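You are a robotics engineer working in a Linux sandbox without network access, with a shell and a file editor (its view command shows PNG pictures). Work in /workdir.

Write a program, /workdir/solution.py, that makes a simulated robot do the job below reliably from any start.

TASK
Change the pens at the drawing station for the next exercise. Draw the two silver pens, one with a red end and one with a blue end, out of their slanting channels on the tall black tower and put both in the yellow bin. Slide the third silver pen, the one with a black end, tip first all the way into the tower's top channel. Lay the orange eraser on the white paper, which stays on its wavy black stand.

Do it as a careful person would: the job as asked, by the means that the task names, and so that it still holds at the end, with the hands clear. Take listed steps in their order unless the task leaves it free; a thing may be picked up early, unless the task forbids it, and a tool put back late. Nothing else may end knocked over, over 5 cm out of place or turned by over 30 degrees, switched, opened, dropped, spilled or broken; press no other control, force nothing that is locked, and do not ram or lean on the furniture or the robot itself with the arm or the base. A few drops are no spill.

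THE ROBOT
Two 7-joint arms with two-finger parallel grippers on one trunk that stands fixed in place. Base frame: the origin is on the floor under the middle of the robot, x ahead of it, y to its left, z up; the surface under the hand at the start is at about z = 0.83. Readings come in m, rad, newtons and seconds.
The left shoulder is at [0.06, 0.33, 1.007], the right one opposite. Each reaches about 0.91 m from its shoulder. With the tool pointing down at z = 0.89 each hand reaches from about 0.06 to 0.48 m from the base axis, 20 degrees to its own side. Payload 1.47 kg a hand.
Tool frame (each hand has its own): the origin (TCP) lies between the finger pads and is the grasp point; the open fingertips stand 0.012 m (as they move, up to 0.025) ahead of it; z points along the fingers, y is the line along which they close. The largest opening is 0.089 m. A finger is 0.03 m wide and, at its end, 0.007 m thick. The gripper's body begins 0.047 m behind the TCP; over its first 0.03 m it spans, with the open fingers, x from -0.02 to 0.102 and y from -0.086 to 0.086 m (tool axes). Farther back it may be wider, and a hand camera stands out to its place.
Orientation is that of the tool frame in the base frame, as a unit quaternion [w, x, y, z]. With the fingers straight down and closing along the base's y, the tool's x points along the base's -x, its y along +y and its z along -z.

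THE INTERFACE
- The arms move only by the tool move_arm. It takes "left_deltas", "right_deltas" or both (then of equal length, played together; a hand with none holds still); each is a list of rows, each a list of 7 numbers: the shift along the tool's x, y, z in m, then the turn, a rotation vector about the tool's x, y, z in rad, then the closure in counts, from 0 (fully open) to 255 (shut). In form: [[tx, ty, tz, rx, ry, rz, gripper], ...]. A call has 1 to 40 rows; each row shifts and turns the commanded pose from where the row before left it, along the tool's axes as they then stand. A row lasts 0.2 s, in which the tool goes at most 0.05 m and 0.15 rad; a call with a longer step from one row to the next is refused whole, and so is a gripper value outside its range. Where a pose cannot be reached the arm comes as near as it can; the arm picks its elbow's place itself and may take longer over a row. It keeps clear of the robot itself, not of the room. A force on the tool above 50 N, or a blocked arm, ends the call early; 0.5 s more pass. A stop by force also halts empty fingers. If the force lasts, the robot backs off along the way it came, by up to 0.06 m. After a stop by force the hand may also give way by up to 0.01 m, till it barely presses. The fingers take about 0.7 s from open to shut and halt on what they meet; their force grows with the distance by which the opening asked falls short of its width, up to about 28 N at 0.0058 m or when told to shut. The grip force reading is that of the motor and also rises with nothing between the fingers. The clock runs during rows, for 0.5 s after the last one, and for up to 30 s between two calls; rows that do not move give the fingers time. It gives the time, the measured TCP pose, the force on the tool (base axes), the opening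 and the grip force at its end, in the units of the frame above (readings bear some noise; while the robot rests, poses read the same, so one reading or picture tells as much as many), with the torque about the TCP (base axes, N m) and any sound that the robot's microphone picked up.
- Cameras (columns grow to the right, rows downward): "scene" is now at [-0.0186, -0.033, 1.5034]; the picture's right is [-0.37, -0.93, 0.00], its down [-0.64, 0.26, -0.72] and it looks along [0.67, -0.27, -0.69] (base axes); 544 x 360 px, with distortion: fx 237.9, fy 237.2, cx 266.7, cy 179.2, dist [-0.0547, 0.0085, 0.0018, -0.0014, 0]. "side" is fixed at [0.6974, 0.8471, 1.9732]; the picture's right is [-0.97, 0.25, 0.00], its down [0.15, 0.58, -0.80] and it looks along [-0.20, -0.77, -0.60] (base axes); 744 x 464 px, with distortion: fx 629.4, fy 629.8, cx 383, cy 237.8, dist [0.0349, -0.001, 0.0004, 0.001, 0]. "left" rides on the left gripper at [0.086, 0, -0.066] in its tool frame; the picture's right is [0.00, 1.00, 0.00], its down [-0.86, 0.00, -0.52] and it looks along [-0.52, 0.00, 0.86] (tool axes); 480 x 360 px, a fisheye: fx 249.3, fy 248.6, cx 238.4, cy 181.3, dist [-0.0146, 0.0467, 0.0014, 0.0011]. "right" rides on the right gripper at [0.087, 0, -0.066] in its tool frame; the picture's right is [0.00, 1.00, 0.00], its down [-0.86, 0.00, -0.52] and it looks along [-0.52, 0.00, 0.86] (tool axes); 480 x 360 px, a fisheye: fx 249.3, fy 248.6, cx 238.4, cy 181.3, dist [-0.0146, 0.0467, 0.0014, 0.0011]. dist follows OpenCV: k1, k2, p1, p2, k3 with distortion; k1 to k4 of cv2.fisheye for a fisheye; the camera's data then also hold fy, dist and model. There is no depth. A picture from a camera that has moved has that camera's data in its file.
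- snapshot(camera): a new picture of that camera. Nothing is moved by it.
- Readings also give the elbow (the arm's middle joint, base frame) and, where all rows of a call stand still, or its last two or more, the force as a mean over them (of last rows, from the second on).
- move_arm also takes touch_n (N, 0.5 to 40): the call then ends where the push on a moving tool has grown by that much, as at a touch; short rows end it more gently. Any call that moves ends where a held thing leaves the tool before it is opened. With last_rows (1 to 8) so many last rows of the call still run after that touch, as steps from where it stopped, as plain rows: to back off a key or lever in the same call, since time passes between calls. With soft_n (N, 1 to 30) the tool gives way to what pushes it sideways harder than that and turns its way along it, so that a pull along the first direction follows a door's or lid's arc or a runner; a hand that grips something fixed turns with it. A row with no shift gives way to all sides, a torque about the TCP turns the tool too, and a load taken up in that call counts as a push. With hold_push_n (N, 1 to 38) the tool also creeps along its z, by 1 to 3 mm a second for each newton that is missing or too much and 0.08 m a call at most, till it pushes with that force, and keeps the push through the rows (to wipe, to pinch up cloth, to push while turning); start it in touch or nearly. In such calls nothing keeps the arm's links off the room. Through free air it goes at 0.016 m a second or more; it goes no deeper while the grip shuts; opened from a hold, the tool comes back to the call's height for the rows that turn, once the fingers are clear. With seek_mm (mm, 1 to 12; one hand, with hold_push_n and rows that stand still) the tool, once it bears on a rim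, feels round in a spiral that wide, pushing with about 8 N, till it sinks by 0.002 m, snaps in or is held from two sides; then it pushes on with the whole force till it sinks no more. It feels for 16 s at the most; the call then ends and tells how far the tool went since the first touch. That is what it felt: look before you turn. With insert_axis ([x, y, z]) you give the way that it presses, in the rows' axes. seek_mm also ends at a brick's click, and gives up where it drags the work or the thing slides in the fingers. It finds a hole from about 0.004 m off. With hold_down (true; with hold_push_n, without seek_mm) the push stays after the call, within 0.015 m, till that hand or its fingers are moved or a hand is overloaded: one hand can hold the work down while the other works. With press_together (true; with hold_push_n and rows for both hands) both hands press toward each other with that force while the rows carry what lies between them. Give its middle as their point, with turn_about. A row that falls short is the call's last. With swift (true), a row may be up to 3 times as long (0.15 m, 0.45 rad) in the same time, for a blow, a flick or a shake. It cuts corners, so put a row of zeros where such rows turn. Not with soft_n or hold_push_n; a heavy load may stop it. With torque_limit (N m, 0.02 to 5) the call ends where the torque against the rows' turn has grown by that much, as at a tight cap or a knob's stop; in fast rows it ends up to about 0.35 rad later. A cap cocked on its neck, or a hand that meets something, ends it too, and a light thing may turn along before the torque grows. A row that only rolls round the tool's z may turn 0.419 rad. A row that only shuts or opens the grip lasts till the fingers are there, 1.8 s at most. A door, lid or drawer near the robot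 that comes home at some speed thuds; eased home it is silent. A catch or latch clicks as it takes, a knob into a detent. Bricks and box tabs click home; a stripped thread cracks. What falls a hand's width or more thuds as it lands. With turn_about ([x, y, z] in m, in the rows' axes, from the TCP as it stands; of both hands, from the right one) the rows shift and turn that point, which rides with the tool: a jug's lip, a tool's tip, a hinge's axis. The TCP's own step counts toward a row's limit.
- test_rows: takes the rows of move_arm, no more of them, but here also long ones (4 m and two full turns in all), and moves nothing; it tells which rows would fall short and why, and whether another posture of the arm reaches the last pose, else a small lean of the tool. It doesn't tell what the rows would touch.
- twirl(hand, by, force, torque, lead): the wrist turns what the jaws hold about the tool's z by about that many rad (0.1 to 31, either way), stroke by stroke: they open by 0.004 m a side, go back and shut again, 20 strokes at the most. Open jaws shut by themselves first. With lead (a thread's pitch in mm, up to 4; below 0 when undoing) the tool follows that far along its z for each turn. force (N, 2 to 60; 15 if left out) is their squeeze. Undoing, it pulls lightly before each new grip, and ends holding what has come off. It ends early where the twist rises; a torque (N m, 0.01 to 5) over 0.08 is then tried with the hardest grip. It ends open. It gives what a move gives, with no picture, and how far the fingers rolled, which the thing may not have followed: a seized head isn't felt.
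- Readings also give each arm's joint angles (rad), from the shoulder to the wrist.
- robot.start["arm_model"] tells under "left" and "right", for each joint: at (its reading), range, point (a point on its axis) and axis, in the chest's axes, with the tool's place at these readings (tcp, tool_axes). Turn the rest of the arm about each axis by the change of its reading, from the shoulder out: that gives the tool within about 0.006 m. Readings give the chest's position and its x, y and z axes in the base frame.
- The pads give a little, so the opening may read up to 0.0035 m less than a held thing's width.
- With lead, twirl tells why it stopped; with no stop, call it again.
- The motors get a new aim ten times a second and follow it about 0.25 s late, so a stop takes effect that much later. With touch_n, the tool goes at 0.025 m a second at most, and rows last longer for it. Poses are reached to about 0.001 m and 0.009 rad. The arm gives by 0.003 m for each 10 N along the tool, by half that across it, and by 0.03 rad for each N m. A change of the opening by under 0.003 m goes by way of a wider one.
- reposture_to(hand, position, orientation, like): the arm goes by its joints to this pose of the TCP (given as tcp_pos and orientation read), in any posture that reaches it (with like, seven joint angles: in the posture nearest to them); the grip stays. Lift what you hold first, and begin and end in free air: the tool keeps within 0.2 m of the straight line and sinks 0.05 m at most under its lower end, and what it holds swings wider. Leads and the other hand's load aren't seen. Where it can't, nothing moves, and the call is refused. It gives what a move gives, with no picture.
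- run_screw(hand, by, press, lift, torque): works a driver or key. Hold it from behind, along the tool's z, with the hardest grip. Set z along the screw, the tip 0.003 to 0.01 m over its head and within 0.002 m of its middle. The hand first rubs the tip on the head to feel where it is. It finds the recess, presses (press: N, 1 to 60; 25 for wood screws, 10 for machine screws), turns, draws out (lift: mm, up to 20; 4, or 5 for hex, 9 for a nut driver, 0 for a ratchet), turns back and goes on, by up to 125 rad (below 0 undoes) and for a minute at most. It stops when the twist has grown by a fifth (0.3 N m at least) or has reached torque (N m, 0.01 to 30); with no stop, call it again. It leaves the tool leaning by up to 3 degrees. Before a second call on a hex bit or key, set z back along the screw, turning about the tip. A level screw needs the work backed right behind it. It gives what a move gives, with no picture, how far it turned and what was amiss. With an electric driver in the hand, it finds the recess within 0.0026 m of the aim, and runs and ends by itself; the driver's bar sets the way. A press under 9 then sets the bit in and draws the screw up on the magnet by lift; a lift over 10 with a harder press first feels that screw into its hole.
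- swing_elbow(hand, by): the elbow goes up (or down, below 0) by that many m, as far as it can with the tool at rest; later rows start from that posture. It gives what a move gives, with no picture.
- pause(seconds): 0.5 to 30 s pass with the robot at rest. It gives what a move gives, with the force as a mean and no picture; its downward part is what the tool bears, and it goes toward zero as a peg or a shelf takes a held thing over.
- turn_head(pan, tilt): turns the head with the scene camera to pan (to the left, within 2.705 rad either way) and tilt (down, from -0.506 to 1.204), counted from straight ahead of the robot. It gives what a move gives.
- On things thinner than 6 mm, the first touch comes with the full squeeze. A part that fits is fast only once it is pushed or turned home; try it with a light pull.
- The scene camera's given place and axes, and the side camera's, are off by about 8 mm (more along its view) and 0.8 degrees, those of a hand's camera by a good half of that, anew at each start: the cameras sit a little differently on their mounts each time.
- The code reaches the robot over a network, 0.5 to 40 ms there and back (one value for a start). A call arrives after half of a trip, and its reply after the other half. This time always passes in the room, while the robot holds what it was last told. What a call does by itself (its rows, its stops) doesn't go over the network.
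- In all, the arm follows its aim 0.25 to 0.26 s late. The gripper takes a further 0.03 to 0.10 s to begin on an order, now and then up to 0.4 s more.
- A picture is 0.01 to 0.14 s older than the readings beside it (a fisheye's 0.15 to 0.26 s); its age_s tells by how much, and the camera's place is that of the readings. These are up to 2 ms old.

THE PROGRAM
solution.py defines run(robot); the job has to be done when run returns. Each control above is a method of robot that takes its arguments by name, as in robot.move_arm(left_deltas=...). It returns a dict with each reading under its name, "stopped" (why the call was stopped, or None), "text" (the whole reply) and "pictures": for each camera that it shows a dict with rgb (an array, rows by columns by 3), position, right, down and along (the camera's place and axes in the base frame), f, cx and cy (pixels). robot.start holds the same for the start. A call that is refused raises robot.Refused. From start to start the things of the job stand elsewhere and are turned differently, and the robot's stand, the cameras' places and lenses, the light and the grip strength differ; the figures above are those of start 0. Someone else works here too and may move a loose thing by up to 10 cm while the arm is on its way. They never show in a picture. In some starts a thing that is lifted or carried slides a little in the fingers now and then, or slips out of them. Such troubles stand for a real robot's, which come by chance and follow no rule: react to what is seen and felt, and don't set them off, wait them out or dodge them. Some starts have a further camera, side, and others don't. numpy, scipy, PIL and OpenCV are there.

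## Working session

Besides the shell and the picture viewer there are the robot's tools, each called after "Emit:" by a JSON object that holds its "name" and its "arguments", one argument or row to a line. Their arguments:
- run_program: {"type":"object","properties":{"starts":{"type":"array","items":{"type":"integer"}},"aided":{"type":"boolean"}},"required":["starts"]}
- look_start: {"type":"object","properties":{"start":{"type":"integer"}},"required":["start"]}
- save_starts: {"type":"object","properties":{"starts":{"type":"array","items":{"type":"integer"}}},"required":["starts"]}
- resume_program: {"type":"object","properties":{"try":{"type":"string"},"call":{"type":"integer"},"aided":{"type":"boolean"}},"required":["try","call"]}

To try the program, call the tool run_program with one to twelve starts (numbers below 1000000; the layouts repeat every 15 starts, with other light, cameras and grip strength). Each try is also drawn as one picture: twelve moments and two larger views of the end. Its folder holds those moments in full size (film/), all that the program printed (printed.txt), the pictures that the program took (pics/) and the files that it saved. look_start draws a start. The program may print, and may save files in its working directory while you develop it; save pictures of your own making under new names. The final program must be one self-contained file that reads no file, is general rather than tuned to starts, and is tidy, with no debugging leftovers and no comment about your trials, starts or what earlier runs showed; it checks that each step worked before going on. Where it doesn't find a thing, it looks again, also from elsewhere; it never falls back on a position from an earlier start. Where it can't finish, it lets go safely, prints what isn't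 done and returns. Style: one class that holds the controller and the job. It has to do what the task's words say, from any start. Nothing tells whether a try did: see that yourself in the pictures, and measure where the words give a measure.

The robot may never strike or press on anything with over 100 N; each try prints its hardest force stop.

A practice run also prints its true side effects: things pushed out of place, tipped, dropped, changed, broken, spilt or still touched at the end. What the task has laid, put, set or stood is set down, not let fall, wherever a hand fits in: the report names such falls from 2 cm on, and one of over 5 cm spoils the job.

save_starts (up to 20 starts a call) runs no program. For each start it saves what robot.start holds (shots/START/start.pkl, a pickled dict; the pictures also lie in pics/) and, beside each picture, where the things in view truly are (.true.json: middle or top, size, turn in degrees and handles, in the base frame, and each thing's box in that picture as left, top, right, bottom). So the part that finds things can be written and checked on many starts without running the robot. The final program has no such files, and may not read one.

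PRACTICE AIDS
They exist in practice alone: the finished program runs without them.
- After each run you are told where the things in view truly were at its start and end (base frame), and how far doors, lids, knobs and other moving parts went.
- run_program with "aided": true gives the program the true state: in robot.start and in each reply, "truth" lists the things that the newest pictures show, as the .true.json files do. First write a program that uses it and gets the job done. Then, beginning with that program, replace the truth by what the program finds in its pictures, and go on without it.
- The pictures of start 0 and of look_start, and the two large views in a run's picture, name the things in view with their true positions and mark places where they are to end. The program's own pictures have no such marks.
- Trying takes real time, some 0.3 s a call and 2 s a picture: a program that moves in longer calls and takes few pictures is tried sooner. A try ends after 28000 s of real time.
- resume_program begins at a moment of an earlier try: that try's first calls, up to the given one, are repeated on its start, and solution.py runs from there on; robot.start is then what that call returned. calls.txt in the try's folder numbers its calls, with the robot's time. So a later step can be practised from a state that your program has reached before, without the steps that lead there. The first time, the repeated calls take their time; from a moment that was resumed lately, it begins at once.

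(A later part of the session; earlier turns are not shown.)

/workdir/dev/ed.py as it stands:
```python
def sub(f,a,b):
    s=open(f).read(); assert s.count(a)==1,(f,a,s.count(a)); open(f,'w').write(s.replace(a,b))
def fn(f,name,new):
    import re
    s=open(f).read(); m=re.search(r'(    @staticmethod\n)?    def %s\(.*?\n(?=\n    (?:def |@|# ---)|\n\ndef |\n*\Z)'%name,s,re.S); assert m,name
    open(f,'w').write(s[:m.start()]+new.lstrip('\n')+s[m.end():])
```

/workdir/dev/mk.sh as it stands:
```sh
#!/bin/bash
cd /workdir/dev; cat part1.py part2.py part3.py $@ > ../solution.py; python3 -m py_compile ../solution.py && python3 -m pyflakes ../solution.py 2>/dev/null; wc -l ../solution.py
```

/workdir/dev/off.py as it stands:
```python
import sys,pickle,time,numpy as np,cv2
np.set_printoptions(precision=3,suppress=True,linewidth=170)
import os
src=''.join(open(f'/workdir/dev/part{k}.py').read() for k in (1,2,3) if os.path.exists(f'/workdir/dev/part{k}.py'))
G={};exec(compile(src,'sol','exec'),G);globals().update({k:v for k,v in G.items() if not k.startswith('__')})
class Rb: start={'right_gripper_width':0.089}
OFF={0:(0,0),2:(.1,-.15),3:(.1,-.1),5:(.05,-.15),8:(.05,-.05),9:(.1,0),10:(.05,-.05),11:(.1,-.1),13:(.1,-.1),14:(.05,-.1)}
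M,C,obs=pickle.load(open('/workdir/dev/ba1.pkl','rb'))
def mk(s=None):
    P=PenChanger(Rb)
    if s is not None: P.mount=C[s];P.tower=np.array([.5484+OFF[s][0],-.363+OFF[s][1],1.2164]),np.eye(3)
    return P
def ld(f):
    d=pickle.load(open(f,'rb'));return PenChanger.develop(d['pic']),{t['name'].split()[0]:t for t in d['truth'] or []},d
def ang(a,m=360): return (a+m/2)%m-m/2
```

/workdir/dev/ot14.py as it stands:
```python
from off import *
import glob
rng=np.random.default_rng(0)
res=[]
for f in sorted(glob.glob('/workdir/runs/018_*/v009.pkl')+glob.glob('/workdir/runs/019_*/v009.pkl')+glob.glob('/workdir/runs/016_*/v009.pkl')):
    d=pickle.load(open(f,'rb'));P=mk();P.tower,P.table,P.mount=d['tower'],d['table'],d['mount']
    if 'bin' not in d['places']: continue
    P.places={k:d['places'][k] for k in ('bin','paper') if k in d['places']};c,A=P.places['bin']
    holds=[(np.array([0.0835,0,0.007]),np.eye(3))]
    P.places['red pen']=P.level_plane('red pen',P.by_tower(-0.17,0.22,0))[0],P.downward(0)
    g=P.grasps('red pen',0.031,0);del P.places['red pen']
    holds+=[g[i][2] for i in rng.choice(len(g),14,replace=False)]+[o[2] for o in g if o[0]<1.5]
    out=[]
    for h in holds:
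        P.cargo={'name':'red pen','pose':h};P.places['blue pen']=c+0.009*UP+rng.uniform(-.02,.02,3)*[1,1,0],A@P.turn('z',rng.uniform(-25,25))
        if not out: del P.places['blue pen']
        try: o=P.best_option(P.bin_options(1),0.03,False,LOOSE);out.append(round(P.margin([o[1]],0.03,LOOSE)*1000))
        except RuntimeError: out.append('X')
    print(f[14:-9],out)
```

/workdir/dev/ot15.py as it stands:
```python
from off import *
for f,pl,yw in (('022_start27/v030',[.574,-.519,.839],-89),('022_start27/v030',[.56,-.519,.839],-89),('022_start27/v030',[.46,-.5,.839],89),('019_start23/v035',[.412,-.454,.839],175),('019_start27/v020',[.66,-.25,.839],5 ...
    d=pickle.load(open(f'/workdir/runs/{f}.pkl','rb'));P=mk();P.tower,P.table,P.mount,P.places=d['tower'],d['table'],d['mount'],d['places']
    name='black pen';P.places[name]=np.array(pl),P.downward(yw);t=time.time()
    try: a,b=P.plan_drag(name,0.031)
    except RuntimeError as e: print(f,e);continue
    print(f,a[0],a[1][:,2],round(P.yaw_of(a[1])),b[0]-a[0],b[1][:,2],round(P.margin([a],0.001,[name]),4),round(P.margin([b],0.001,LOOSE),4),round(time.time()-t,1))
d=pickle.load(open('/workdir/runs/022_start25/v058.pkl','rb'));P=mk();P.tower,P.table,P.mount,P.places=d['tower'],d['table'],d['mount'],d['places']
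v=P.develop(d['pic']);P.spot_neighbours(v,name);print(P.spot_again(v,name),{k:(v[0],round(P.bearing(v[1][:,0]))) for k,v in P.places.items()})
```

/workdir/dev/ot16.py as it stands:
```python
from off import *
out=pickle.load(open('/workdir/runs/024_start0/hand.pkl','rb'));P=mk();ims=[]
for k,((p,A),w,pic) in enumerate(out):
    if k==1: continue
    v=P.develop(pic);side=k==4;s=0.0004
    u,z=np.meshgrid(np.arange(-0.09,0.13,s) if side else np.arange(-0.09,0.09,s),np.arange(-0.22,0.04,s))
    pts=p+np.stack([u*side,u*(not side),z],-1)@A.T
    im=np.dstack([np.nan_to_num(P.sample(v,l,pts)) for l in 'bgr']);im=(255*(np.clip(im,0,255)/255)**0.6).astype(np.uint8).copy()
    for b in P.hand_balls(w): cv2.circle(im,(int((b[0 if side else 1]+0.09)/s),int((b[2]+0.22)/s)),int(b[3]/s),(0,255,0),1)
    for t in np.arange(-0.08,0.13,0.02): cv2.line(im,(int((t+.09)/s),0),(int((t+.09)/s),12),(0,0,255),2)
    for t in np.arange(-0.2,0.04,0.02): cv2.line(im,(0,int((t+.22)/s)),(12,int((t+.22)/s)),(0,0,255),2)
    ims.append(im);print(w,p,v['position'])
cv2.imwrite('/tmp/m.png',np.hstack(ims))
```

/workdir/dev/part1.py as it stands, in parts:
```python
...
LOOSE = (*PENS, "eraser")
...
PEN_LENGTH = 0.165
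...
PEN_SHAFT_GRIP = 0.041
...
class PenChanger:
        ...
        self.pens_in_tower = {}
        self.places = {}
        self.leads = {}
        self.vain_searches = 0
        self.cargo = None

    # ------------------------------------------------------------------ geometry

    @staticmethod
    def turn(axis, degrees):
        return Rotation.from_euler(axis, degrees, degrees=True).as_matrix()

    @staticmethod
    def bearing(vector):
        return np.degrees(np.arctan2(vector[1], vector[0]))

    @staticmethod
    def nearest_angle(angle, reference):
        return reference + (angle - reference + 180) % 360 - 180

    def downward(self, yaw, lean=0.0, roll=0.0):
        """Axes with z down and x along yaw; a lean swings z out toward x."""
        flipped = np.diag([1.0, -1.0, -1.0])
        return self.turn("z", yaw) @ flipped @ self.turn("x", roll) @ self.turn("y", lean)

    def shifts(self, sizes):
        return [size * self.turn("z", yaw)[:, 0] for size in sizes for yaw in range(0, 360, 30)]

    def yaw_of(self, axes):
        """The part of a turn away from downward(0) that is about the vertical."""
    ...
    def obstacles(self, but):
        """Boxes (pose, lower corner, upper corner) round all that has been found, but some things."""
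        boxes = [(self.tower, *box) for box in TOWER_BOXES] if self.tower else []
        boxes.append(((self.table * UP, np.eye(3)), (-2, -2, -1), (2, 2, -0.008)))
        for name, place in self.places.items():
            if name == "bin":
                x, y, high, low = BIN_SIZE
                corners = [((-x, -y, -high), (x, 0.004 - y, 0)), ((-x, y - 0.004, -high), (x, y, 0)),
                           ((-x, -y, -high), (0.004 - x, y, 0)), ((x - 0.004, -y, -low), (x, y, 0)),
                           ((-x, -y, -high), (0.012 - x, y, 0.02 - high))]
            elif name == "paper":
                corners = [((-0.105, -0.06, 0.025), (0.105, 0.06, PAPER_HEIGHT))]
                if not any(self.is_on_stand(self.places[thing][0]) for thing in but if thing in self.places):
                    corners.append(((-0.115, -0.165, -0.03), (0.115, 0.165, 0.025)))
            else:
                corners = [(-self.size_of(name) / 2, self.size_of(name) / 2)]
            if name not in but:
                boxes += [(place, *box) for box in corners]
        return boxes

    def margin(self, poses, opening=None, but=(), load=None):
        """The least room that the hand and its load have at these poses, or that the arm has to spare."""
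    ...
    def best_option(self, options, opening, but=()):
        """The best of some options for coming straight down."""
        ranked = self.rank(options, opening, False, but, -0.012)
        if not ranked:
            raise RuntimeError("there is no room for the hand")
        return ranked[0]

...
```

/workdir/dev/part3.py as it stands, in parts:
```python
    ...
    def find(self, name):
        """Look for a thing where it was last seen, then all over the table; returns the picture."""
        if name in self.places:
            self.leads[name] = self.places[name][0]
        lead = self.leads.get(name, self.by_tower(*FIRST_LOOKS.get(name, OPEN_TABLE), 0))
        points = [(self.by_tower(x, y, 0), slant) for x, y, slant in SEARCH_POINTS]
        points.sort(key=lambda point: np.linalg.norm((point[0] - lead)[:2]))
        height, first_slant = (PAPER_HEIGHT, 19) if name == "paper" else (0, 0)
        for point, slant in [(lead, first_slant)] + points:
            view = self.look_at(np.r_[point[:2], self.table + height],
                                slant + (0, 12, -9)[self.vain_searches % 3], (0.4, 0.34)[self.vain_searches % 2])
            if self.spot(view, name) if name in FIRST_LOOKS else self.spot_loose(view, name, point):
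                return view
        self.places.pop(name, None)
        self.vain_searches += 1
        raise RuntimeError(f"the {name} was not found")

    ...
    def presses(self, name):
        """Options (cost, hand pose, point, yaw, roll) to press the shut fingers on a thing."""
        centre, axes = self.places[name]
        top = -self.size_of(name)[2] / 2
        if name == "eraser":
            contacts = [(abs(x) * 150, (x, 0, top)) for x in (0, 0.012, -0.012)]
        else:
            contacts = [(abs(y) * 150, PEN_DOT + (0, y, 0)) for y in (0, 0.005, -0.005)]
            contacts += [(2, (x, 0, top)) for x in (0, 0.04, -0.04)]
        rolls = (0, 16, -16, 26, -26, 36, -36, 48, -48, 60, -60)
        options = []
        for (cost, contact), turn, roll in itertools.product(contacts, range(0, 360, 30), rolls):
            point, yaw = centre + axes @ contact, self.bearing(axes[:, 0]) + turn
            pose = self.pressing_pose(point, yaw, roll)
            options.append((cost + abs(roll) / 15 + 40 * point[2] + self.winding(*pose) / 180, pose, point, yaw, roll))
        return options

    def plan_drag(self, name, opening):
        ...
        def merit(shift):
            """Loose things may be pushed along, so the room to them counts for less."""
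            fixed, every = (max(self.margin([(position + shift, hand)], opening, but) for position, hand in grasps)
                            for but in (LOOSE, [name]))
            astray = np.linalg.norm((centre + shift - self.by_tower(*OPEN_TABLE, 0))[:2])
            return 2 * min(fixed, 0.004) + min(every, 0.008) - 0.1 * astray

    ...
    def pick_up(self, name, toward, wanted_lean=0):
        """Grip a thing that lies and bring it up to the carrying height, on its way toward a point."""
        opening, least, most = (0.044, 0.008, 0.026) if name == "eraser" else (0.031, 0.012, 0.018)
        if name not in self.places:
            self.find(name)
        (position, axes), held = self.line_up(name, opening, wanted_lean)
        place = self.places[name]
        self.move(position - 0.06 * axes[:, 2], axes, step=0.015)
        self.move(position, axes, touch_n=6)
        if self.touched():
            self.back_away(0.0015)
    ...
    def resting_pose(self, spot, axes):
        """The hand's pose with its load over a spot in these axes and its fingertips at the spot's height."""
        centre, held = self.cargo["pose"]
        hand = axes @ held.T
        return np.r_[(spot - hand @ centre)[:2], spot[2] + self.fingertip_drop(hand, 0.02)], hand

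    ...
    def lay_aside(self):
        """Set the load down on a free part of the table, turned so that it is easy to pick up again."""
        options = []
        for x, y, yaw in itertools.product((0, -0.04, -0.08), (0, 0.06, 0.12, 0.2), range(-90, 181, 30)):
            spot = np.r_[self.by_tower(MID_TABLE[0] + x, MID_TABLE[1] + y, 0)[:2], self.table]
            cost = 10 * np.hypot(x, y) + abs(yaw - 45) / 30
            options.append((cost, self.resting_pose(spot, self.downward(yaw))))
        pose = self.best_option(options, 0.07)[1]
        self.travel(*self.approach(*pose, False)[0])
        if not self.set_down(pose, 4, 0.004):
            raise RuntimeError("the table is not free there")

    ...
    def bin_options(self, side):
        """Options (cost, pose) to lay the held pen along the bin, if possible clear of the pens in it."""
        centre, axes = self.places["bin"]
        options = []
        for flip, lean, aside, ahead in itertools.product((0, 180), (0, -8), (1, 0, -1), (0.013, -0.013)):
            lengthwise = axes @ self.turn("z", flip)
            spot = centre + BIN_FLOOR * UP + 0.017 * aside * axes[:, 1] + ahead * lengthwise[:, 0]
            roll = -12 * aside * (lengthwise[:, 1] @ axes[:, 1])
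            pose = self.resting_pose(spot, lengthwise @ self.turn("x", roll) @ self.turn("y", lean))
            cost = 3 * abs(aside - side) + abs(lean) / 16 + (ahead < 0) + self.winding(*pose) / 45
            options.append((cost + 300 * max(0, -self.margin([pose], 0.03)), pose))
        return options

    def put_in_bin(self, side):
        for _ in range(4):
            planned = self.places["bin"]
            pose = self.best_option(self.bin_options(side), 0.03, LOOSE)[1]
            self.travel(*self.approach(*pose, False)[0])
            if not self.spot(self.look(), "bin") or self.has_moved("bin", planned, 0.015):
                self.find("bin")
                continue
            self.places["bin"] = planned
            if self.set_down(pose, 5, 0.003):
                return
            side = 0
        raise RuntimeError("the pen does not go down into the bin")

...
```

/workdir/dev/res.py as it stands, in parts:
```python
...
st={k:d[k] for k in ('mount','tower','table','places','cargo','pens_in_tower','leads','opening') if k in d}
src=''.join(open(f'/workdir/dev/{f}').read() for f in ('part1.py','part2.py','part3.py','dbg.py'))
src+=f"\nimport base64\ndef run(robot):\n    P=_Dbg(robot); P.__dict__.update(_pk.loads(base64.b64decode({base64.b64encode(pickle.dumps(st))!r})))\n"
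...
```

View /tmp/m.png

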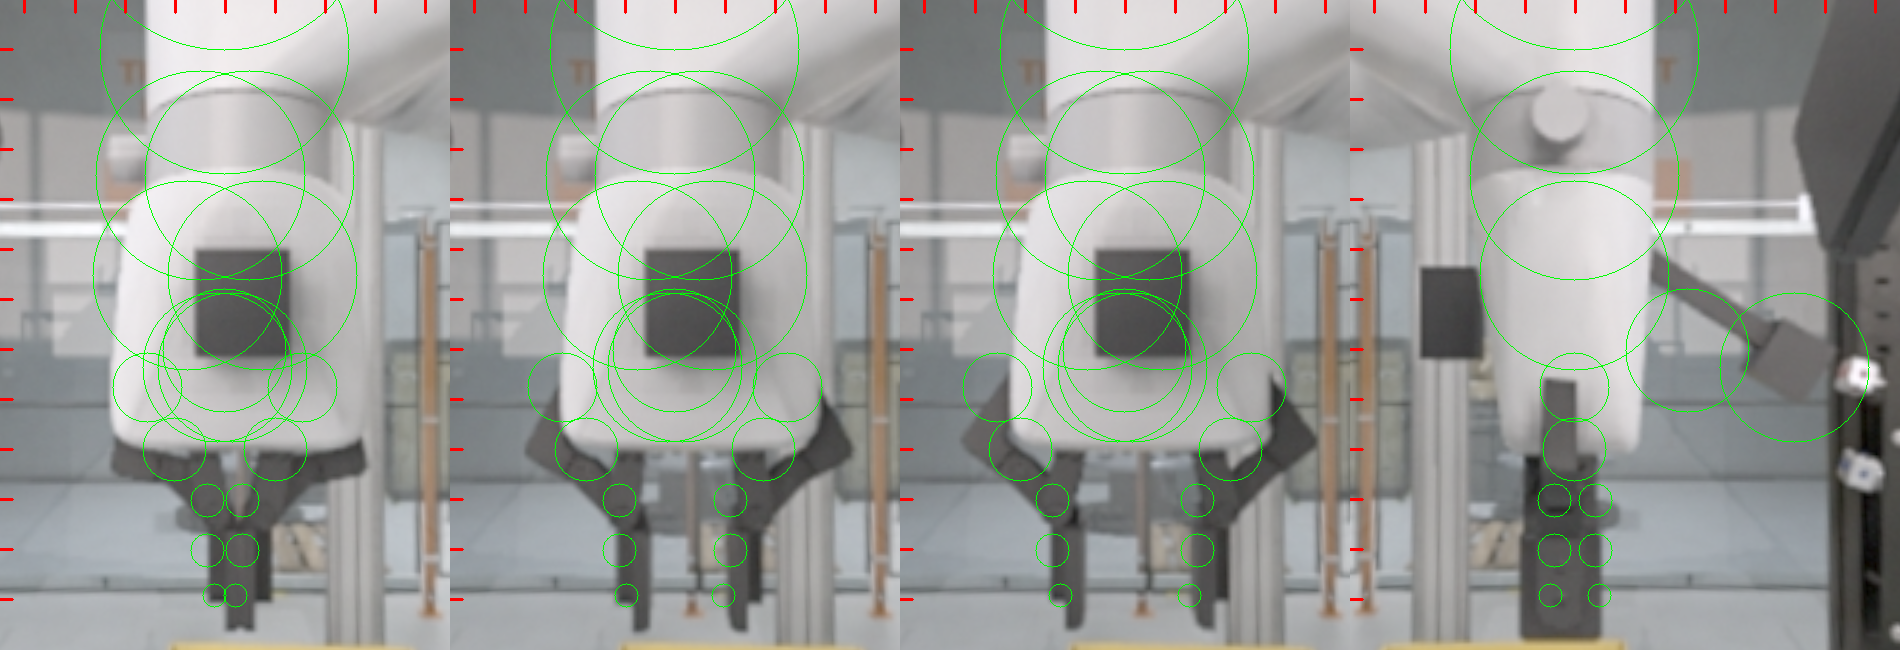

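```bash
cd /workdir/dev; python3 - <<'E'
from ed import *
fn('part1.py','hand_balls','''
    @staticmethod
    def hand_balls(opening):
        """The fingers, their knuckles, the body, the camera and the wrist as rows of (x, y, z, radius)."""
        half = opening / 2
        balls = [(x, half + 0.0035, 0.019, 0.005) for x in (-0.01, 0.01)]
        balls += [(x, half + 0.006, z, 0.007) for x in (-0.008, 0.008) for z in (0.005, -0.015)]
        balls += [(0, 0.021 + half, -0.035, 0.011), (0, 0.041 + 0.9 * half, -0.045 - 0.25 * half, 0.01)]
        balls += [(x, 0.034, -0.063, 0.015) for x in (-0.01, 0.01)]
        balls += [(0, 0.022, -0.085, 0.028), (0, 0.019, -0.11, 0.031), (0, 0.013, -0.14, 0.036)]
        balls += [(-0.038, 0, -0.102, 0.024), (0.058, 0, -0.11, 0.016), (0.094, 0, -0.083, 0.022)]
        balls += [(0, 0.008, -0.175, 0.044), (0, 0, -0.215, 0.05), (0, 0, -0.26, 0.06)]
        return np.vstack([balls, np.array(balls) * [1, -1, 1, 1]])
''')
sub('part1.py','''                corners = [((-x, -y, -high), (x, 0.004 - y, 0)), ((-x, y - 0.004, -high), (x, y, 0)),
                           ((-x, -y, -high), (0.004 - x, y, 0)), ((x - 0.004, -y, -low), (x, y, 0)),
                           ((-x, -y, -high), (0.012 - x, y, 0.02 - high))]
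''','''                x, y, wall = x + 0.003, y + 0.003, 0.006
                corners = [((-x, -y, -high), (x, wall - y, 0)), ((-x, y - wall, -high), (x, y, 0)),
                           ((-x, -y, -high), (wall - x, y, 0)), ((x - wall, -y, -low), (x, y, 0)),
                           ((-x, -y, -high), (0.015 - x, y, 0.02 - high))]
''')
sub('part3.py','roll = -12 * aside','roll = -14 * aside')
sub('part3.py','rolls = (0, 16, -16, 26, -26, 36, -36, 48, -48, 60, -60)','rolls = (0, 12, -12, 20, -20, 28, -28, 38, -38, 48, -48, 60, -60)')
sub('part3.py','''            cost = 10 * np.hypot(x, y) + abs(yaw - 45) / 30
            options.append((cost, self.resting_pose(spot, self.downward(yaw))))
''','''            axes = self.downward(yaw)
            room = self.margin([(spot + axes @ (PEN_SHAFT_GRIP - PEN_LENGTH / 2, 0, -0.05), axes)], 0.05)
            cost = 10 * np.hypot(x, y) + abs(yaw - 45) / 30 + 400 * max(0, 0.02 - room)
            options.append((cost, self.resting_pose(spot, axes)))
''')
sub('part3.py','pose = self.best_option(self.bin_options(side), 0.03, LOOSE)[1]','pose = self.best_option(self.bin_options(side), 0.028, LOOSE)[1]')
sub('ot16.py','s=0.0004','s=0.0004;p=p+A@((-0.005,0,0.0075) if side else (0,0.006,0.0075))')
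sub('ot15.py',"('019_start23/v035'","('023_start26/v036',[.343,-.51,.839],-76),('019_start23/v035'")
E
python3 ot16.py >/dev/null; python3 ot14.py | head -8; ./lg.sh 023_start26 250 300 | grep -E "SPOT3|LOOK" | tail -4;  python3 ot15.py | head -7
```

```text
267.2 LOOK v035 confirm 
270.8 LOOK v036 confirm 
270.8 SPOT3 black pen ([.341, -.51 , .839]), -76, 0) ([.341, -.512, .843], -166.0, 89)
296.9 LOOK v037 find 
022_start27/v030 [ 0.563 -0.447  0.875] [ 0.469  0.008 -0.883] -89 [-0.052  0.035  0.   ] [ 0.146  0.003 -0.989] -0.0011 -0.001 9.1
022_start27/v030 [ 0.554 -0.447  0.875] [ 0.  0. -1.] 1 [-0.03   0.018  0.   ] [ 0.  0. -1.] 0.0027 0.0024 9.2
022_start27/v030 [ 0.469 -0.456  0.871] [-0.538 -0.298 -0.788] 119 [ 0.051 -0.041  0.002] [-0.173 -0.096 -0.98 ] -0.002 0.0058 8.1
023_start26/v036 [ 0.348 -0.511  0.872] [-0.451  0.129 -0.883] -106 [0.009 0.033 0.   ] [-0.14   0.04  -0.989] 0.0057 -0.0001 7.8
019_start23/v035 [ 0.484 -0.457  0.876] [-0.119 -0.17  -0.978] -35 [0.    0.035 0.   ] [-0.119 -0.17  -0.978] 0.0001 0.0004 8.9
019_start27/v020 [ 0.583 -0.254  0.875] [ 0.425 -0.198 -0.883] -115 [-0.07  0.    0.  ] [ 0.425 -0.198 -0.883] 0.0093 0.0293 8.2
019_start27/v020 [ 0.692 -0.472  0.872] [ 0.041 -0.468 -0.883] 5 [0.001 0.027 0.   ] [ 0.013 -0.146 -0.989] 0.0106 0.022 9.8Traceback (most recent call last):
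  File "/workdir/dev/ot14.py", line 17, in <module>
    try: o=P.best_option(P.bin_options(1),0.03,False,LOOSE);out.append(round(P.margin([o[1]],0.03,LOOSE)*1000))
           ~~~~~~~~~~~~~^^^^^^^^^^^^^^^^^^^^^^^^^^^^^^^^^^^
TypeError: PenChanger.best_option() takes from 3 to 4 positional arguments but 5 were given
```

View /tmp/m.png

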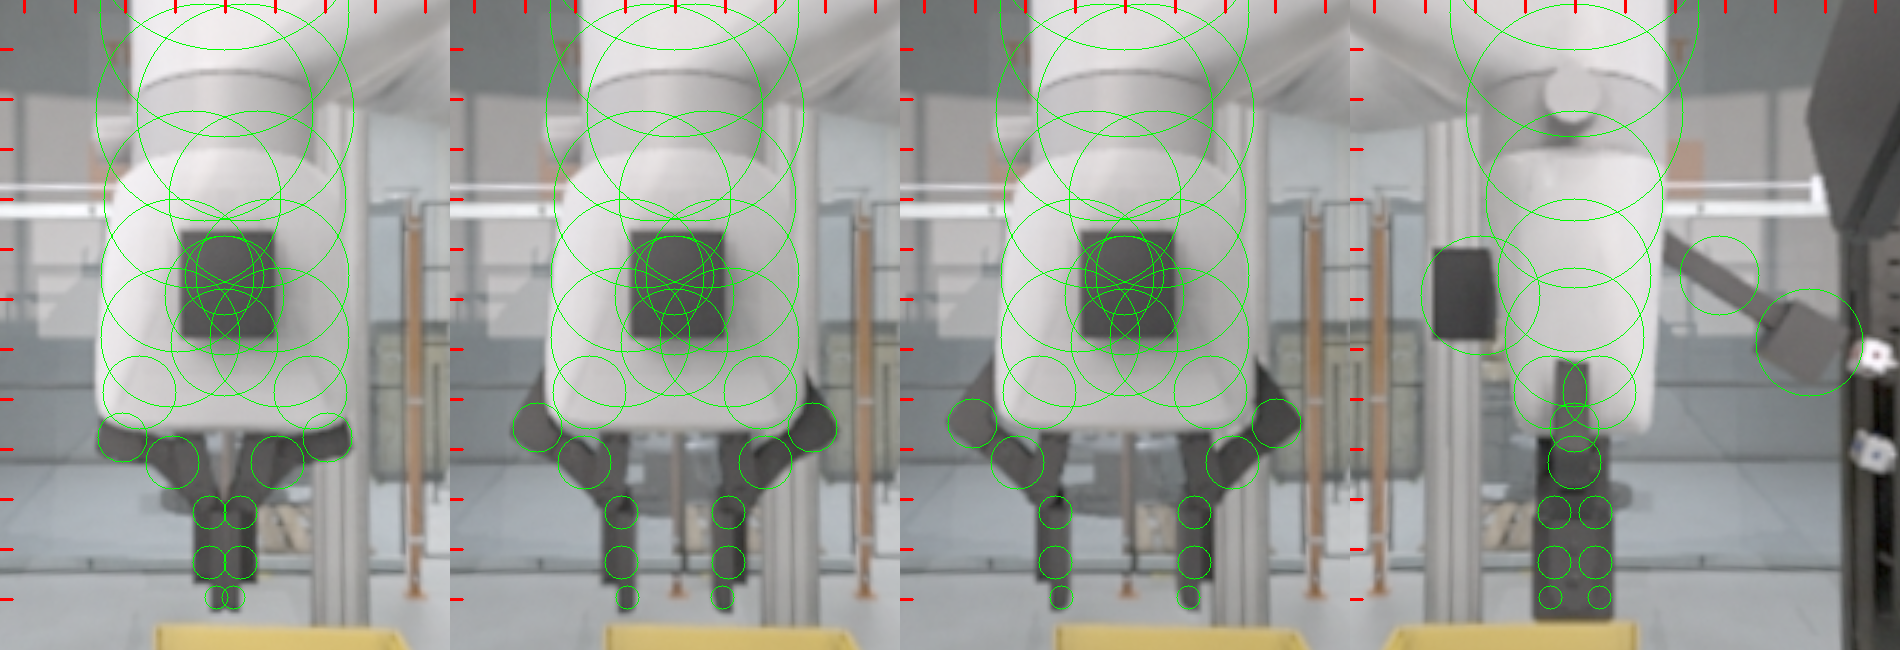

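```bash
cd /workdir/dev; sed -i 's/(0.031, 0.012, 0.018)/(0.028, 0.012, 0.018)/' part3.py; sed -i 's/0.03,False,LOOSE/0.028,LOOSE/; s/0.03,LOOSE/0.028,LOOSE/; s/0.031/0.028/' ot14.py; sed -i 's/0.031/0.028/' ot15.py; sed -i 's/max(0, -self.margin(\[pose\], 0.03))/max(0, -self.margin([pose], 0.028))/' part3.py; python3 ot14.py; cat ot13.py | head -30
```

```text
016_start1 [5, 7, 4, 3, 7, 5, 7, 6, 7, 5, 7, 5, 7, 7, 7, 6]
016_start12 [5, -6, 6, 7, 3, 7, 7, 6, 6, 3, 6, 6, 7, 7, 5, 6]
016_start4 [4, 7, -6, 3, 7, 6, 7, 7, 5, 7, 6, 7, 7, 7, 6, 6]
016_start6 [4, 7, 7, 7, 7, 4, 7, 5, 7, 7, 'X', 7, 7, 7, 3, 6]
016_start7 [4, 7, 6, 7, 6, 7, 7, 6, 4, 7, 6, 6, 7, 7, 7, 6]
016_start8 [4, 7, -6, -9, 3, 7, 7, 6, 5, 7, 7, 5, 7, 6, -7, 6]
018_start15 [5, 6, 7, 6, 6, 5, 7, 7, 7, 7, 7, 7, 5, 7, 7, 6]
018_start16 [5, 6, 6, 6, 7, 7, 7, 5, 6, 7, 6, 7, 4, 6, 6, 6]
018_start17 [4, -5, 5, 7, 6, 4, 5, 6, 6, 7, 6, 4, 7, 2, 6, 6]
018_start19 [4, 'X', 7, 'X', 7, 7, 7, 7, 6, 7, 7, 7, 7, 6, 5, 6]
018_start20 [5, 7, 7, -1, 6, 7, 7, 0, 7, -1, 7, 6, -6, 5, 7, 6]
018_start21 [4, 0, 7, 6, 6, 7, 7, 7, 7, 4, 6, 1, 7, 7, 0, 6]
018_start22 [4, 7, 7, 4, 6, 2, 7, 4, 5, 5, 5, 6, 7, 5, 6, 6]
019_start23 [4, -2, 7, 7, 6, -6, 0, 0, 7, 6, 6, 6, 4, 7, 3, 6]
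019_start24 [5, 0, 5, 6, 7, -6, 7, 7, 7, 6, 6, 7, 6, 7, 6, 6]
019_start25 [4, 6, 7, 5, 6, 5, 6, 6, 7, 7, 6, 6, 7, 5, 6, 6]
019_start26 [4, 7, 6, 5, 5, 7, 5, 7, 6, 6, 7, 7, 6, 7, 5, 6]
019_start27 [5, 5, 7, 5, 7, 7, 6, 5, 7, 6, 6, 6, 5, 7, 6, 6]
019_start28 [4, 6, 3, 7, 7, 6, 7, 7, 7, 7, 6, 5, 7, 6, 6, 6]
from off import *
import glob,re
from scipy.spatial.transform import Rotation as Rot
for run in sorted(glob.glob('/workdir/runs/018_*')+glob.glob('/workdir/runs/011_*')+glob.glob('/workdir/runs/016_*')):
    n=re.findall(r'LOOK v(\d+) put_in_bin',open(run+'/log.txt').read())
    if not n: continue
    v,T,d=ld(f'{run}/v{n[0]}.pkl');P=mk();P.mount=d['mount'];P.table=d['table'];P.tower=d['tower'];P.state=dict(d['read']);P.cargo=d['cargo'];P.places=d['places']
    P.cargo['pose']=(np.array([0.001 + PEN_LENGTH / 2, 0, 0.007]), np.eye(3))
    seat,axes=P.channel_pose('top');x,y,z,w=Rot.from_matrix(axes).as_quat()
    P.state.update({'right_tcp_pos':seat+axes@(-0.186,0,-0.007),'right_orientation':[w,x,y,z],'right_joint angles':[.2,-.1,.1,1.9,-1.5,1.9,-.1]})
    b=P.places['bin'];print(run[-8:],'bin',(b[0]-P.tower[0])[:2],round(P.bearing(b[1][:,0])),end=' ')
    for side in (1,-1):
        O=P.bin_options(side);o=P.best_option(O,0.03,False)
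        rooms=[max(P.margin([q[1]],0.03) for q in O[k:k+4]) for k in (0,4)]
        W=[];P.reach=lambda p,a:W.append(((p+a@P.pivot()-P.tower[0]).round(2).tolist(),round(P.yaw_of(a))))
        P.go_round(*P.approach(*o[1],False)[0]);print('|',round(o[0],1),np.round(rooms,3),W,end=' ')
    print()
```

```bash
cd /workdir/dev; python3 - <<'E'
from ed import *
sub('part3.py','''        self.places.pop(name, None)
        self.vain_searches += 1''','''        if name in LOOSE:
            self.places.pop(name, None)
        self.vain_searches += 1''')
sub('part3.py','''            fixed, every = (max(self.margin([(position + shift, hand)], opening, but) for position, hand in grasps)
                            for but in (LOOSE, [name]))
''','''            shifted = [(position + shift, hand) for position, hand in grasps]
            fixed, every = (max((self.margin([pose], opening, but) for pose in shifted), default=0)
                            for but in (LOOSE, [name]))
''')
E
./mk.sh dbg.py drop.py
```

```text
1423 ../solution.py
```

Emit:
{"name": "run_program", "arguments": {
  "starts": [29,30,31,32,33,34],
  "aided": true
}}

```text
start 29: the program ran to its end; ended at 643 s after 398 calls; force stops 0; side effects: pen was dropped, not set down; eraser was dropped, not set down; eraser was let fall 10 cm into its place; picture: runs/025_start29/film.png
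truly, at the start (base frame, m): red plotting pen middle [0.675, -0.465, 1.187], turned -29.0 degrees; parts bin middle [0.389, -0.455, 0.892], turned 157.0 degrees; blue plotting pen middle [0.677, -0.462, 1.129], turned 35.0 degrees; black plotting pen middle [0.4, -0.212, 0.839], turned 90.0 degrees; top pen channel top [0.741, -0.463, 1.162], turned 0.0 degrees; eraser middle [0.509, -0.254, 0.836], turned 160.0 degrees; white paper middle [0.663, -0.11, 0.969]; aluminium cube middle [0.439, 0.289, 0.85], turned 89.0 degrees; aluminium cube middle [0.439, 0.247, 0.85], turned 91.0 degrees; aluminium cube middle [0.481, 0.289, 0.85], turned 89.0 degrees; aluminium cube middle [0.439, 0.205, 0.85], turned 90.0 degrees; aluminium cube middle [0.481, 0.247, 0.85], turned 91.0 degrees; aluminium cube middle [0.481, 0.205, 0.85], turned 89.0 degrees; aluminium cube middle [0.523, 0.289, 0.85], turned 91.0 degrees; silver cube tray middle [0.481, 0.247, 0.835], turned 90.0 degrees; aluminium cube middle [0.523, 0.247, 0.85], turned 90.0 degrees
truly, at the end (base frame, m): red plotting pen middle [0.397, -0.417, 0.843], turned -74.0 degrees; parts bin middle [0.38, -0.468, 0.892], turned 159.0 degrees; blue plotting pen middle [0.357, -0.514, 0.846], turned -132.0 degrees; black plotting pen middle [0.678, -0.464, 1.186], turned -118.0 degrees; top pen channel top [0.741, -0.463, 1.162], turned 0.0 degrees; eraser middle [0.606, -0.129, 0.971], turned 144.0 degrees; white paper middle [0.663, -0.108, 0.968]; reference pin middle [0.714, -0.265, 1.459], slid to 0.0 (shut 0.0, open 0.035); aluminium cube middle [0.439, 0.289, 0.85], turned 89.0 degrees; aluminium cube middle [0.439, 0.247, 0.85], turned 91.0 degrees; aluminium cube middle [0.481, 0.289, 0.85], turned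 89.0 degrees; aluminium cube middle [0.439, 0.205, 0.85], turned 90.0 degrees; aluminium cube middle [0.481, 0.247, 0.85], turned 91.0 degrees; aluminium cube middle [0.481, 0.205, 0.85], turned 89.0 degrees; aluminium cube middle [0.523, 0.289, 0.85], turned 91.0 degrees; silver cube tray middle [0.481, 0.247, 0.835], turned 90.0 degrees
truly, parts that move: reference pin slides from 0 (shut) to 35 (open) mm: 0 at the start, 0 to 0 on the way, 0 at the end
Setback: the red pen slipped out of the fingers
Setback: the blue pen slipped out of the fingers
Setback: the fingers did not get the black pen as planned
Setback: the black pen slipped out of the fingers
Setback: the black pen slipped out of the fingers
Setback: there is no room to draw the black pen clear
Setback: there is no room to draw the black pen clear
Setback: the fingers did not get the black pen as planned
Setback: the black pen slipped out of the fingers
Setback: the eraser slipped out of the fingers
The job is done.

start 30: the program ran to its end; ended at 580 s after 405 calls; force stops 0; side effects: pen was dropped, not set down; pen was dropped, not set down; eraser was dropped, not set down; picture: runs/025_start30/film.png
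truly, at the start (base frame, m): red plotting pen middle [0.625, -0.365, 1.187], turned -29.0 degrees; parts bin middle [0.296, -0.487, 0.892], turned 87.0 degrees; blue plotting pen middle [0.627, -0.362, 1.129], turned 35.0 degrees; black plotting pen middle [0.35, -0.112, 0.839], turned 90.0 degrees; top pen channel top [0.691, -0.363, 1.162], turned 0.0 degrees; eraser middle [0.279, 0.008, 0.836], turned 97.0 degrees; white paper middle [0.613, -0.01, 0.969]; aluminium cube middle [0.389, 0.347, 0.85], turned 91.0 degrees; aluminium cube middle [0.389, 0.305, 0.85], turned 90.0 degrees; aluminium cube middle [0.389, 0.389, 0.85], turned 89.0 degrees; aluminium cube middle [0.431, 0.347, 0.85], turned 91.0 degrees; aluminium cube middle [0.431, 0.305, 0.85], turned 89.0 degrees; aluminium cube middle [0.431, 0.389, 0.85], turned 89.0 degrees; aluminium cube middle [0.473, 0.347, 0.85], turned 90.0 degrees; aluminium cube middle [0.473, 0.305, 0.85], turned 89.0 degrees; silver cube tray middle [0.431, 0.347, 0.835], turned 90.0 degrees
truly, at the end (base frame, m): red plotting pen middle [0.284, -0.508, 0.843], turned -3.0 degrees; parts bin middle [0.296, -0.488, 0.892], turned 86.0 degrees; blue plotting pen middle [0.31, -0.471, 0.843], turned -93.0 degrees; black plotting pen middle [0.628, -0.365, 1.186], turned -157.0 degrees; top pen channel top [0.691, -0.363, 1.162], turned 0.0 degrees; eraser middle [0.601, -0.028, 0.971], turned 29.0 degrees; white paper middle [0.613, -0.009, 0.969]; reference pin middle [0.664, -0.165, 1.459], slid to 0.0 (shut 0.0, open 0.035); aluminium cube middle [0.389, 0.347, 0.85], turned 91.0 degrees; aluminium cube middle [0.389, 0.305, 0.85], turned 90.0 degrees; aluminium cube middle [0.389, 0.389, 0.85], turned 89.0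 degrees; aluminium cube middle [0.431, 0.347, 0.85], turned 91.0 degrees; aluminium cube middle [0.431, 0.305, 0.85], turned 89.0 degrees; aluminium cube middle [0.431, 0.389, 0.85], turned 89.0 degrees; aluminium cube middle [0.473, 0.347, 0.85], turned 90.0 degrees; aluminium cube middle [0.473, 0.305, 0.85], turned 89.0 degrees
truly, parts that move: reference pin slides from 0 (shut) to 35 (open) mm: 0 at the start, 0 to 0 on the way, 0 at the end
Setback: the red pen did not come out with the fingers
Setback: the blue pen did not come out with the fingers
Setback: the black pen slipped out of the fingers
Setback: the black pen slipped out of the fingers
Setback: the fingers did not get the eraser as planned
Setback: the eraser slipped out of the fingers
Setback: the eraser slipped out of the fingers
The job is done.

start 31: the program ran to its end; ended at 534 s after 354 calls; force stops 0; side effects: pen was dropped, not set down; eraser was dropped, not set down; pen was dropped, not set down; picture: runs/025_start31/film.png
truly, at the start (base frame, m): red plotting pen middle [0.675, -0.415, 1.187], turned -29.0 degrees; parts bin middle [0.378, -0.479, 0.892], turned 134.0 degrees; blue plotting pen middle [0.677, -0.412, 1.129], turned 35.0 degrees; black plotting pen middle [0.4, -0.162, 0.839], turned 90.0 degrees; top pen channel top [0.741, -0.413, 1.162], turned 0.0 degrees; eraser middle [0.312, -0.216, 0.836], turned -43.0 degrees; white paper middle [0.663, -0.06, 0.969]; aluminium cube middle [0.439, 0.339, 0.85], turned 89.0 degrees; aluminium cube middle [0.439, 0.297, 0.85], turned 91.0 degrees; aluminium cube middle [0.439, 0.255, 0.85], turned 90.0 degrees; aluminium cube middle [0.481, 0.339, 0.85], turned 89.0 degrees;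 aluminium cube middle [0.481, 0.297, 0.85], turned 91.0 degrees; aluminium cube middle [0.481, 0.255, 0.85], turned 89.0 degrees; silver cube tray middle [0.481, 0.297, 0.835], turned 90.0 degrees; aluminium cube middle [0.523, 0.339, 0.85], turned 91.0 degrees; aluminium cube middle [0.523, 0.297, 0.85], turned 90.0 degrees
truly, at the end (base frame, m): red plotting pen middle [0.385, -0.444, 0.843], turned 11.0 degrees; parts bin middle [0.38, -0.48, 0.892], turned 133.0 degrees; blue plotting pen middle [0.363, -0.478, 0.85], turned -49.0 degrees; black plotting pen middle [0.677, -0.412, 1.187], turned -83.0 degrees; top pen channel top [0.741, -0.413, 1.162], turned 0.0 degrees; eraser middle [0.641, -0.066, 0.97], turned 84.0 degrees; white paper middle [0.663, -0.06, 0.969]; reference pin middle [0.714, -0.215, 1.459], slid to 0.0 (shut 0.0, open 0.035); aluminium cube middle [0.439, 0.339, 0.85], turned 89.0 degrees; aluminium cube middle [0.439, 0.297, 0.85], turned 91.0 degrees; aluminium cube middle [0.439, 0.255, 0.85], turned 90.0 degrees; aluminium cube middle [0.481, 0.339, 0.85], turned 89.0 degrees; aluminium cube middle [0.481, 0.297, 0.85], turned 91.0 degrees; aluminium cube middle [0.481, 0.255, 0.85], turned 89.0 degrees; silver cube tray middle [0.481, 0.297, 0.835], turned 90.0 degrees; aluminium cube middle [0.523, 0.339, 0.85], turned 91.0 degrees
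truly, parts that move: reference pin slides from 0 (shut) to 35 (open) mm: 0 at the start, 0 to 0 on the way, 0 at the end
Setback: the red pen slipped out of the fingers
Setback: the blue pen slipped out of the fingers
Setback: the black pen slipped out of the fingers
Setback: the black pen slipped out of the fingers
Setback: the black pen slipped out of the fingers
Setback: the eraser slipped out of the fingers
Setback: the eraser slipped out of the fingers
The job is done.

start 32: the program ran to its end; ended at 457 s after 291 calls; force stops 0; side effects: none; picture: runs/025_start32/film.png
truly, at the start (base frame, m): red plotting pen middle [0.725, -0.515, 1.187], turned -29.0 degrees; parts bin middle [0.495, -0.486, 0.892], turned -57.0 degrees; blue plotting pen middle [0.727, -0.512, 1.129], turned 35.0 degrees; black plotting pen middle [0.45, -0.262, 0.839], turned 90.0 degrees; top pen channel top [0.791, -0.513, 1.162], turned 0.0 degrees; eraser middle [0.558, -0.156, 0.836], turned -134.0 degrees; white paper middle [0.713, -0.16, 0.969]; aluminium cube middle [0.489, 0.239, 0.85], turned 89.0 degrees; aluminium cube middle [0.489, 0.197, 0.85], turned 91.0 degrees; aluminium cube middle [0.531, 0.239, 0.85], turned 89.0 degrees; aluminium cube middle [0.489, 0.155, 0.85], turned 90.0 degrees
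truly, at the end (base frame, m): red plotting pen middle [0.491, -0.458, 0.843], turned -53.0 degrees; parts bin middle [0.495, -0.486, 0.892], turned -57.0 degrees; blue plotting pen middle [0.503, -0.513, 0.843], turned -35.0 degrees; black plotting pen middle [0.727, -0.514, 1.187], turned 84.0 degrees; top pen channel top [0.791, -0.513, 1.162], turned 0.0 degrees; eraser middle [0.674, -0.176, 0.97], turned -166.0 degrees; white paper middle [0.711, -0.159, 0.969]; reference pin middle [0.764, -0.315, 1.459], slid to 0.0 (shut 0.0, open 0.035); aluminium cube middle [0.489, 0.239, 0.85], turned 89.0 degrees; aluminium cube middle [0.489, 0.197, 0.85], turned 91.0 degrees; aluminium cube middle [0.531, 0.239, 0.85], turned 89.0 degrees; aluminium cube middle [0.489, 0.155, 0.85], turned 90.0 degrees
truly, parts that move: reference pin slides from 0 (shut) to 35 (open) mm: 0 at the start, 0 to 0 on the way, 0 at the end
Setback: the blue pen slipped out of the fingers
Setback: the black pen slipped out of the fingers
Setback: the black pen slipped out of the fingers
Setback: the eraser slipped out of the fingers
Setback: the eraser slipped out of the fingers
The job is done.

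start 33: the program ran to its end; ended at 398 s after 264 calls; force stops 0; side effects: pen was dropped, not set down; eraser was dropped, not set down; pen was dropped, not set down; picture: runs/025_start33/film.png
truly, at the start (base frame, m): red plotting pen middle [0.725, -0.465, 1.187], turned -29.0 degrees; parts bin middle [0.53, -0.462, 0.892], turned -16.0 degrees; blue plotting pen middle [0.727, -0.462, 1.129], turned 35.0 degrees; black plotting pen middle [0.45, -0.212, 0.839], turned 90.0 degrees; top pen channel top [0.791, -0.463, 1.162], turned 0.0 degrees; eraser middle [0.434, -0.072, 0.836], turned -174.0 degrees; white paper middle [0.713, -0.11, 0.969]; aluminium cube middle [0.489, 0.289, 0.85], turned 89.0 degrees; aluminium cube middle [0.489, 0.247, 0.85], turned 91.0 degrees; aluminium cube middle [0.531, 0.289, 0.85], turned 89.0 degrees; aluminium cube middle [0.531, 0.247, 0.85], turned 91.0 degrees; aluminium cube middle [0.489, 0.205, 0.85], turned 90.0 degrees; aluminium cube middle [0.573, 0.289, 0.85], turned 91.0 degrees; aluminium cube middle [0.531, 0.205, 0.85], turned 89.0 degrees; aluminium cube middle [0.573, 0.247, 0.85], turned 90.0 degrees; silver cube tray middle [0.531, 0.247, 0.835], turned 90.0 degrees
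truly, at the end (base frame, m): red plotting pen middle [0.511, -0.444, 0.843], turned -16.0 degrees; parts bin middle [0.53, -0.462, 0.892], turned -16.0 degrees; blue plotting pen middle [0.504, -0.501, 0.86], turned -59.0 degrees; black plotting pen middle [0.727, -0.462, 1.187], turned -147.0 degrees; top pen channel top [0.791, -0.463, 1.162], turned 0.0 degrees; eraser middle [0.677, -0.128, 0.97], turned -163.0 degrees; white paper middle [0.713, -0.109, 0.969]; reference pin middle [0.764, -0.265, 1.459], slid to 0.0 (shut 0.0, open 0.035); aluminium cube middle [0.489, 0.289, 0.85], turned 89.0 degrees; aluminium cube middle [0.489, 0.247, 0.85], turned 91.0 degrees; aluminium cube middle [0.531, 0.289, 0.85], turned 89.0 degrees; aluminium cube middle [0.531, 0.247, 0.85], turned 91.0 degrees; aluminium cube middle [0.489, 0.205, 0.85], turned 90.0 degrees; aluminium cube middle [0.573, 0.289, 0.85], turned 91.0 degrees; aluminium cube middle [0.531, 0.205, 0.85], turned 89.0 degrees; aluminium cube middle [0.573, 0.247, 0.85], turned 90.0 degrees
truly, parts that move: reference pin slides from 0 (shut) to 35 (open) mm: 0 at the start, 0 to 0 on the way, 0 at the end
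Setback: the blue pen did not come out with the fingers
Setback: the black pen slipped out of the fingers
Setback: the black pen slipped out of the fingers
Setback: the eraser slipped out of the fingers
Setback: the eraser slipped out of the fingers
The job is done.

start 34: the program ran to its end; ended at 763 s after 602 calls; force stops 0; side effects: pen was dropped, not set down; pen was dropped, not set down; pen was dropped, not set down; eraser was dropped, not set down; picture: runs/025_start34/film.png
truly, at the start (base frame, m): red plotting pen middle [0.675, -0.465, 1.187], turned -29.0 degrees; parts bin middle [0.416, -0.498, 0.892], turned 104.0 degrees; blue plotting pen middle [0.677, -0.462, 1.129], turned 35.0 degrees; black plotting pen middle [0.4, -0.212, 0.839], turned 90.0 degrees; top pen channel top [0.741, -0.463, 1.162], turned 0.0 degrees; eraser middle [0.317, -0.104, 0.836], turned 115.0 degrees; white paper middle [0.663, -0.11, 0.969]; aluminium cube middle [0.439, 0.289, 0.85], turned 89.0 degrees; aluminium cube middle [0.439, 0.247, 0.85], turned 91.0 degrees; aluminium cube middle [0.481, 0.289, 0.85], turned 89.0 degrees; aluminium cube middle [0.439, 0.205, 0.85], turned 90.0 degrees; aluminium cube middle [0.481, 0.247, 0.85], turned 91.0 degrees; aluminium cube middle [0.481, 0.205, 0.85], turned 89.0 degrees; aluminium cube middle [0.523, 0.289, 0.85], turned 91.0 degrees; silver cube tray middle [0.481, 0.247, 0.835], turned 90.0 degrees; aluminium cube middle [0.523, 0.247, 0.85], turned 90.0 degrees
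truly, at the end (base frame, m): red plotting pen middle [0.432, -0.495, 0.843], turned 64.0 degrees; parts bin middle [0.416, -0.498, 0.892], turned 104.0 degrees; blue plotting pen middle [0.396, -0.544, 0.843], turned -179.0 degrees; black plotting pen middle [0.416, -0.437, 0.845], turned -79.0 degrees; top pen channel top [0.741, -0.463, 1.162], turned 0.0 degrees; eraser middle [0.65, -0.121, 0.97], turned 19.0 degrees; white paper middle [0.661, -0.107, 0.968]; reference pin middle [0.714, -0.265, 1.459], slid to 0.0 (shut 0.0, open 0.035); aluminium cube middle [0.439, 0.289, 0.85], turned 89.0 degrees; aluminium cube middle [0.439, 0.247, 0.85], turned 91.0 degrees; aluminium cube middle [0.481, 0.289, 0.85], turned 89.0 degrees; aluminium cube middle [0.439, 0.205, 0.85], turned 90.0 degrees; aluminium cube middle [0.481, 0.247, 0.85], turned 91.0 degrees; aluminium cube middle [0.481, 0.205, 0.85], turned 89.0 degrees; aluminium cube middle [0.523, 0.289, 0.85], turned 91.0 degrees; silver cube tray middle [0.481, 0.247, 0.835], turned 90.0 degrees
truly, parts that move: reference pin slides from 0 (shut) to 35 (open) mm: 0 at the start, 0 to 0 on the way, 0 at the end
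Setback: the red pen slipped out of the fingers
Setback: the blue pen slipped out of the fingers
Setback: the black pen slipped out of the fingers
Setback: the black pen slipped out of the fingers
Setback: the black pen was not found
Setback: the hand cannot be lined up with the black pen
Setback: there is no room to draw the black pen clear
Setback: there is no room to draw the black pen clear
Setback: there is no room to draw the black pen clear
Setback: there is no room to draw the black pen clear
Setback: there is no room to draw the black pen clear
Setback: the eraser slipped out of the fingers
Setback: the eraser slipped out of the fingers
Not done: the black pen is not all the way in the top channel
```

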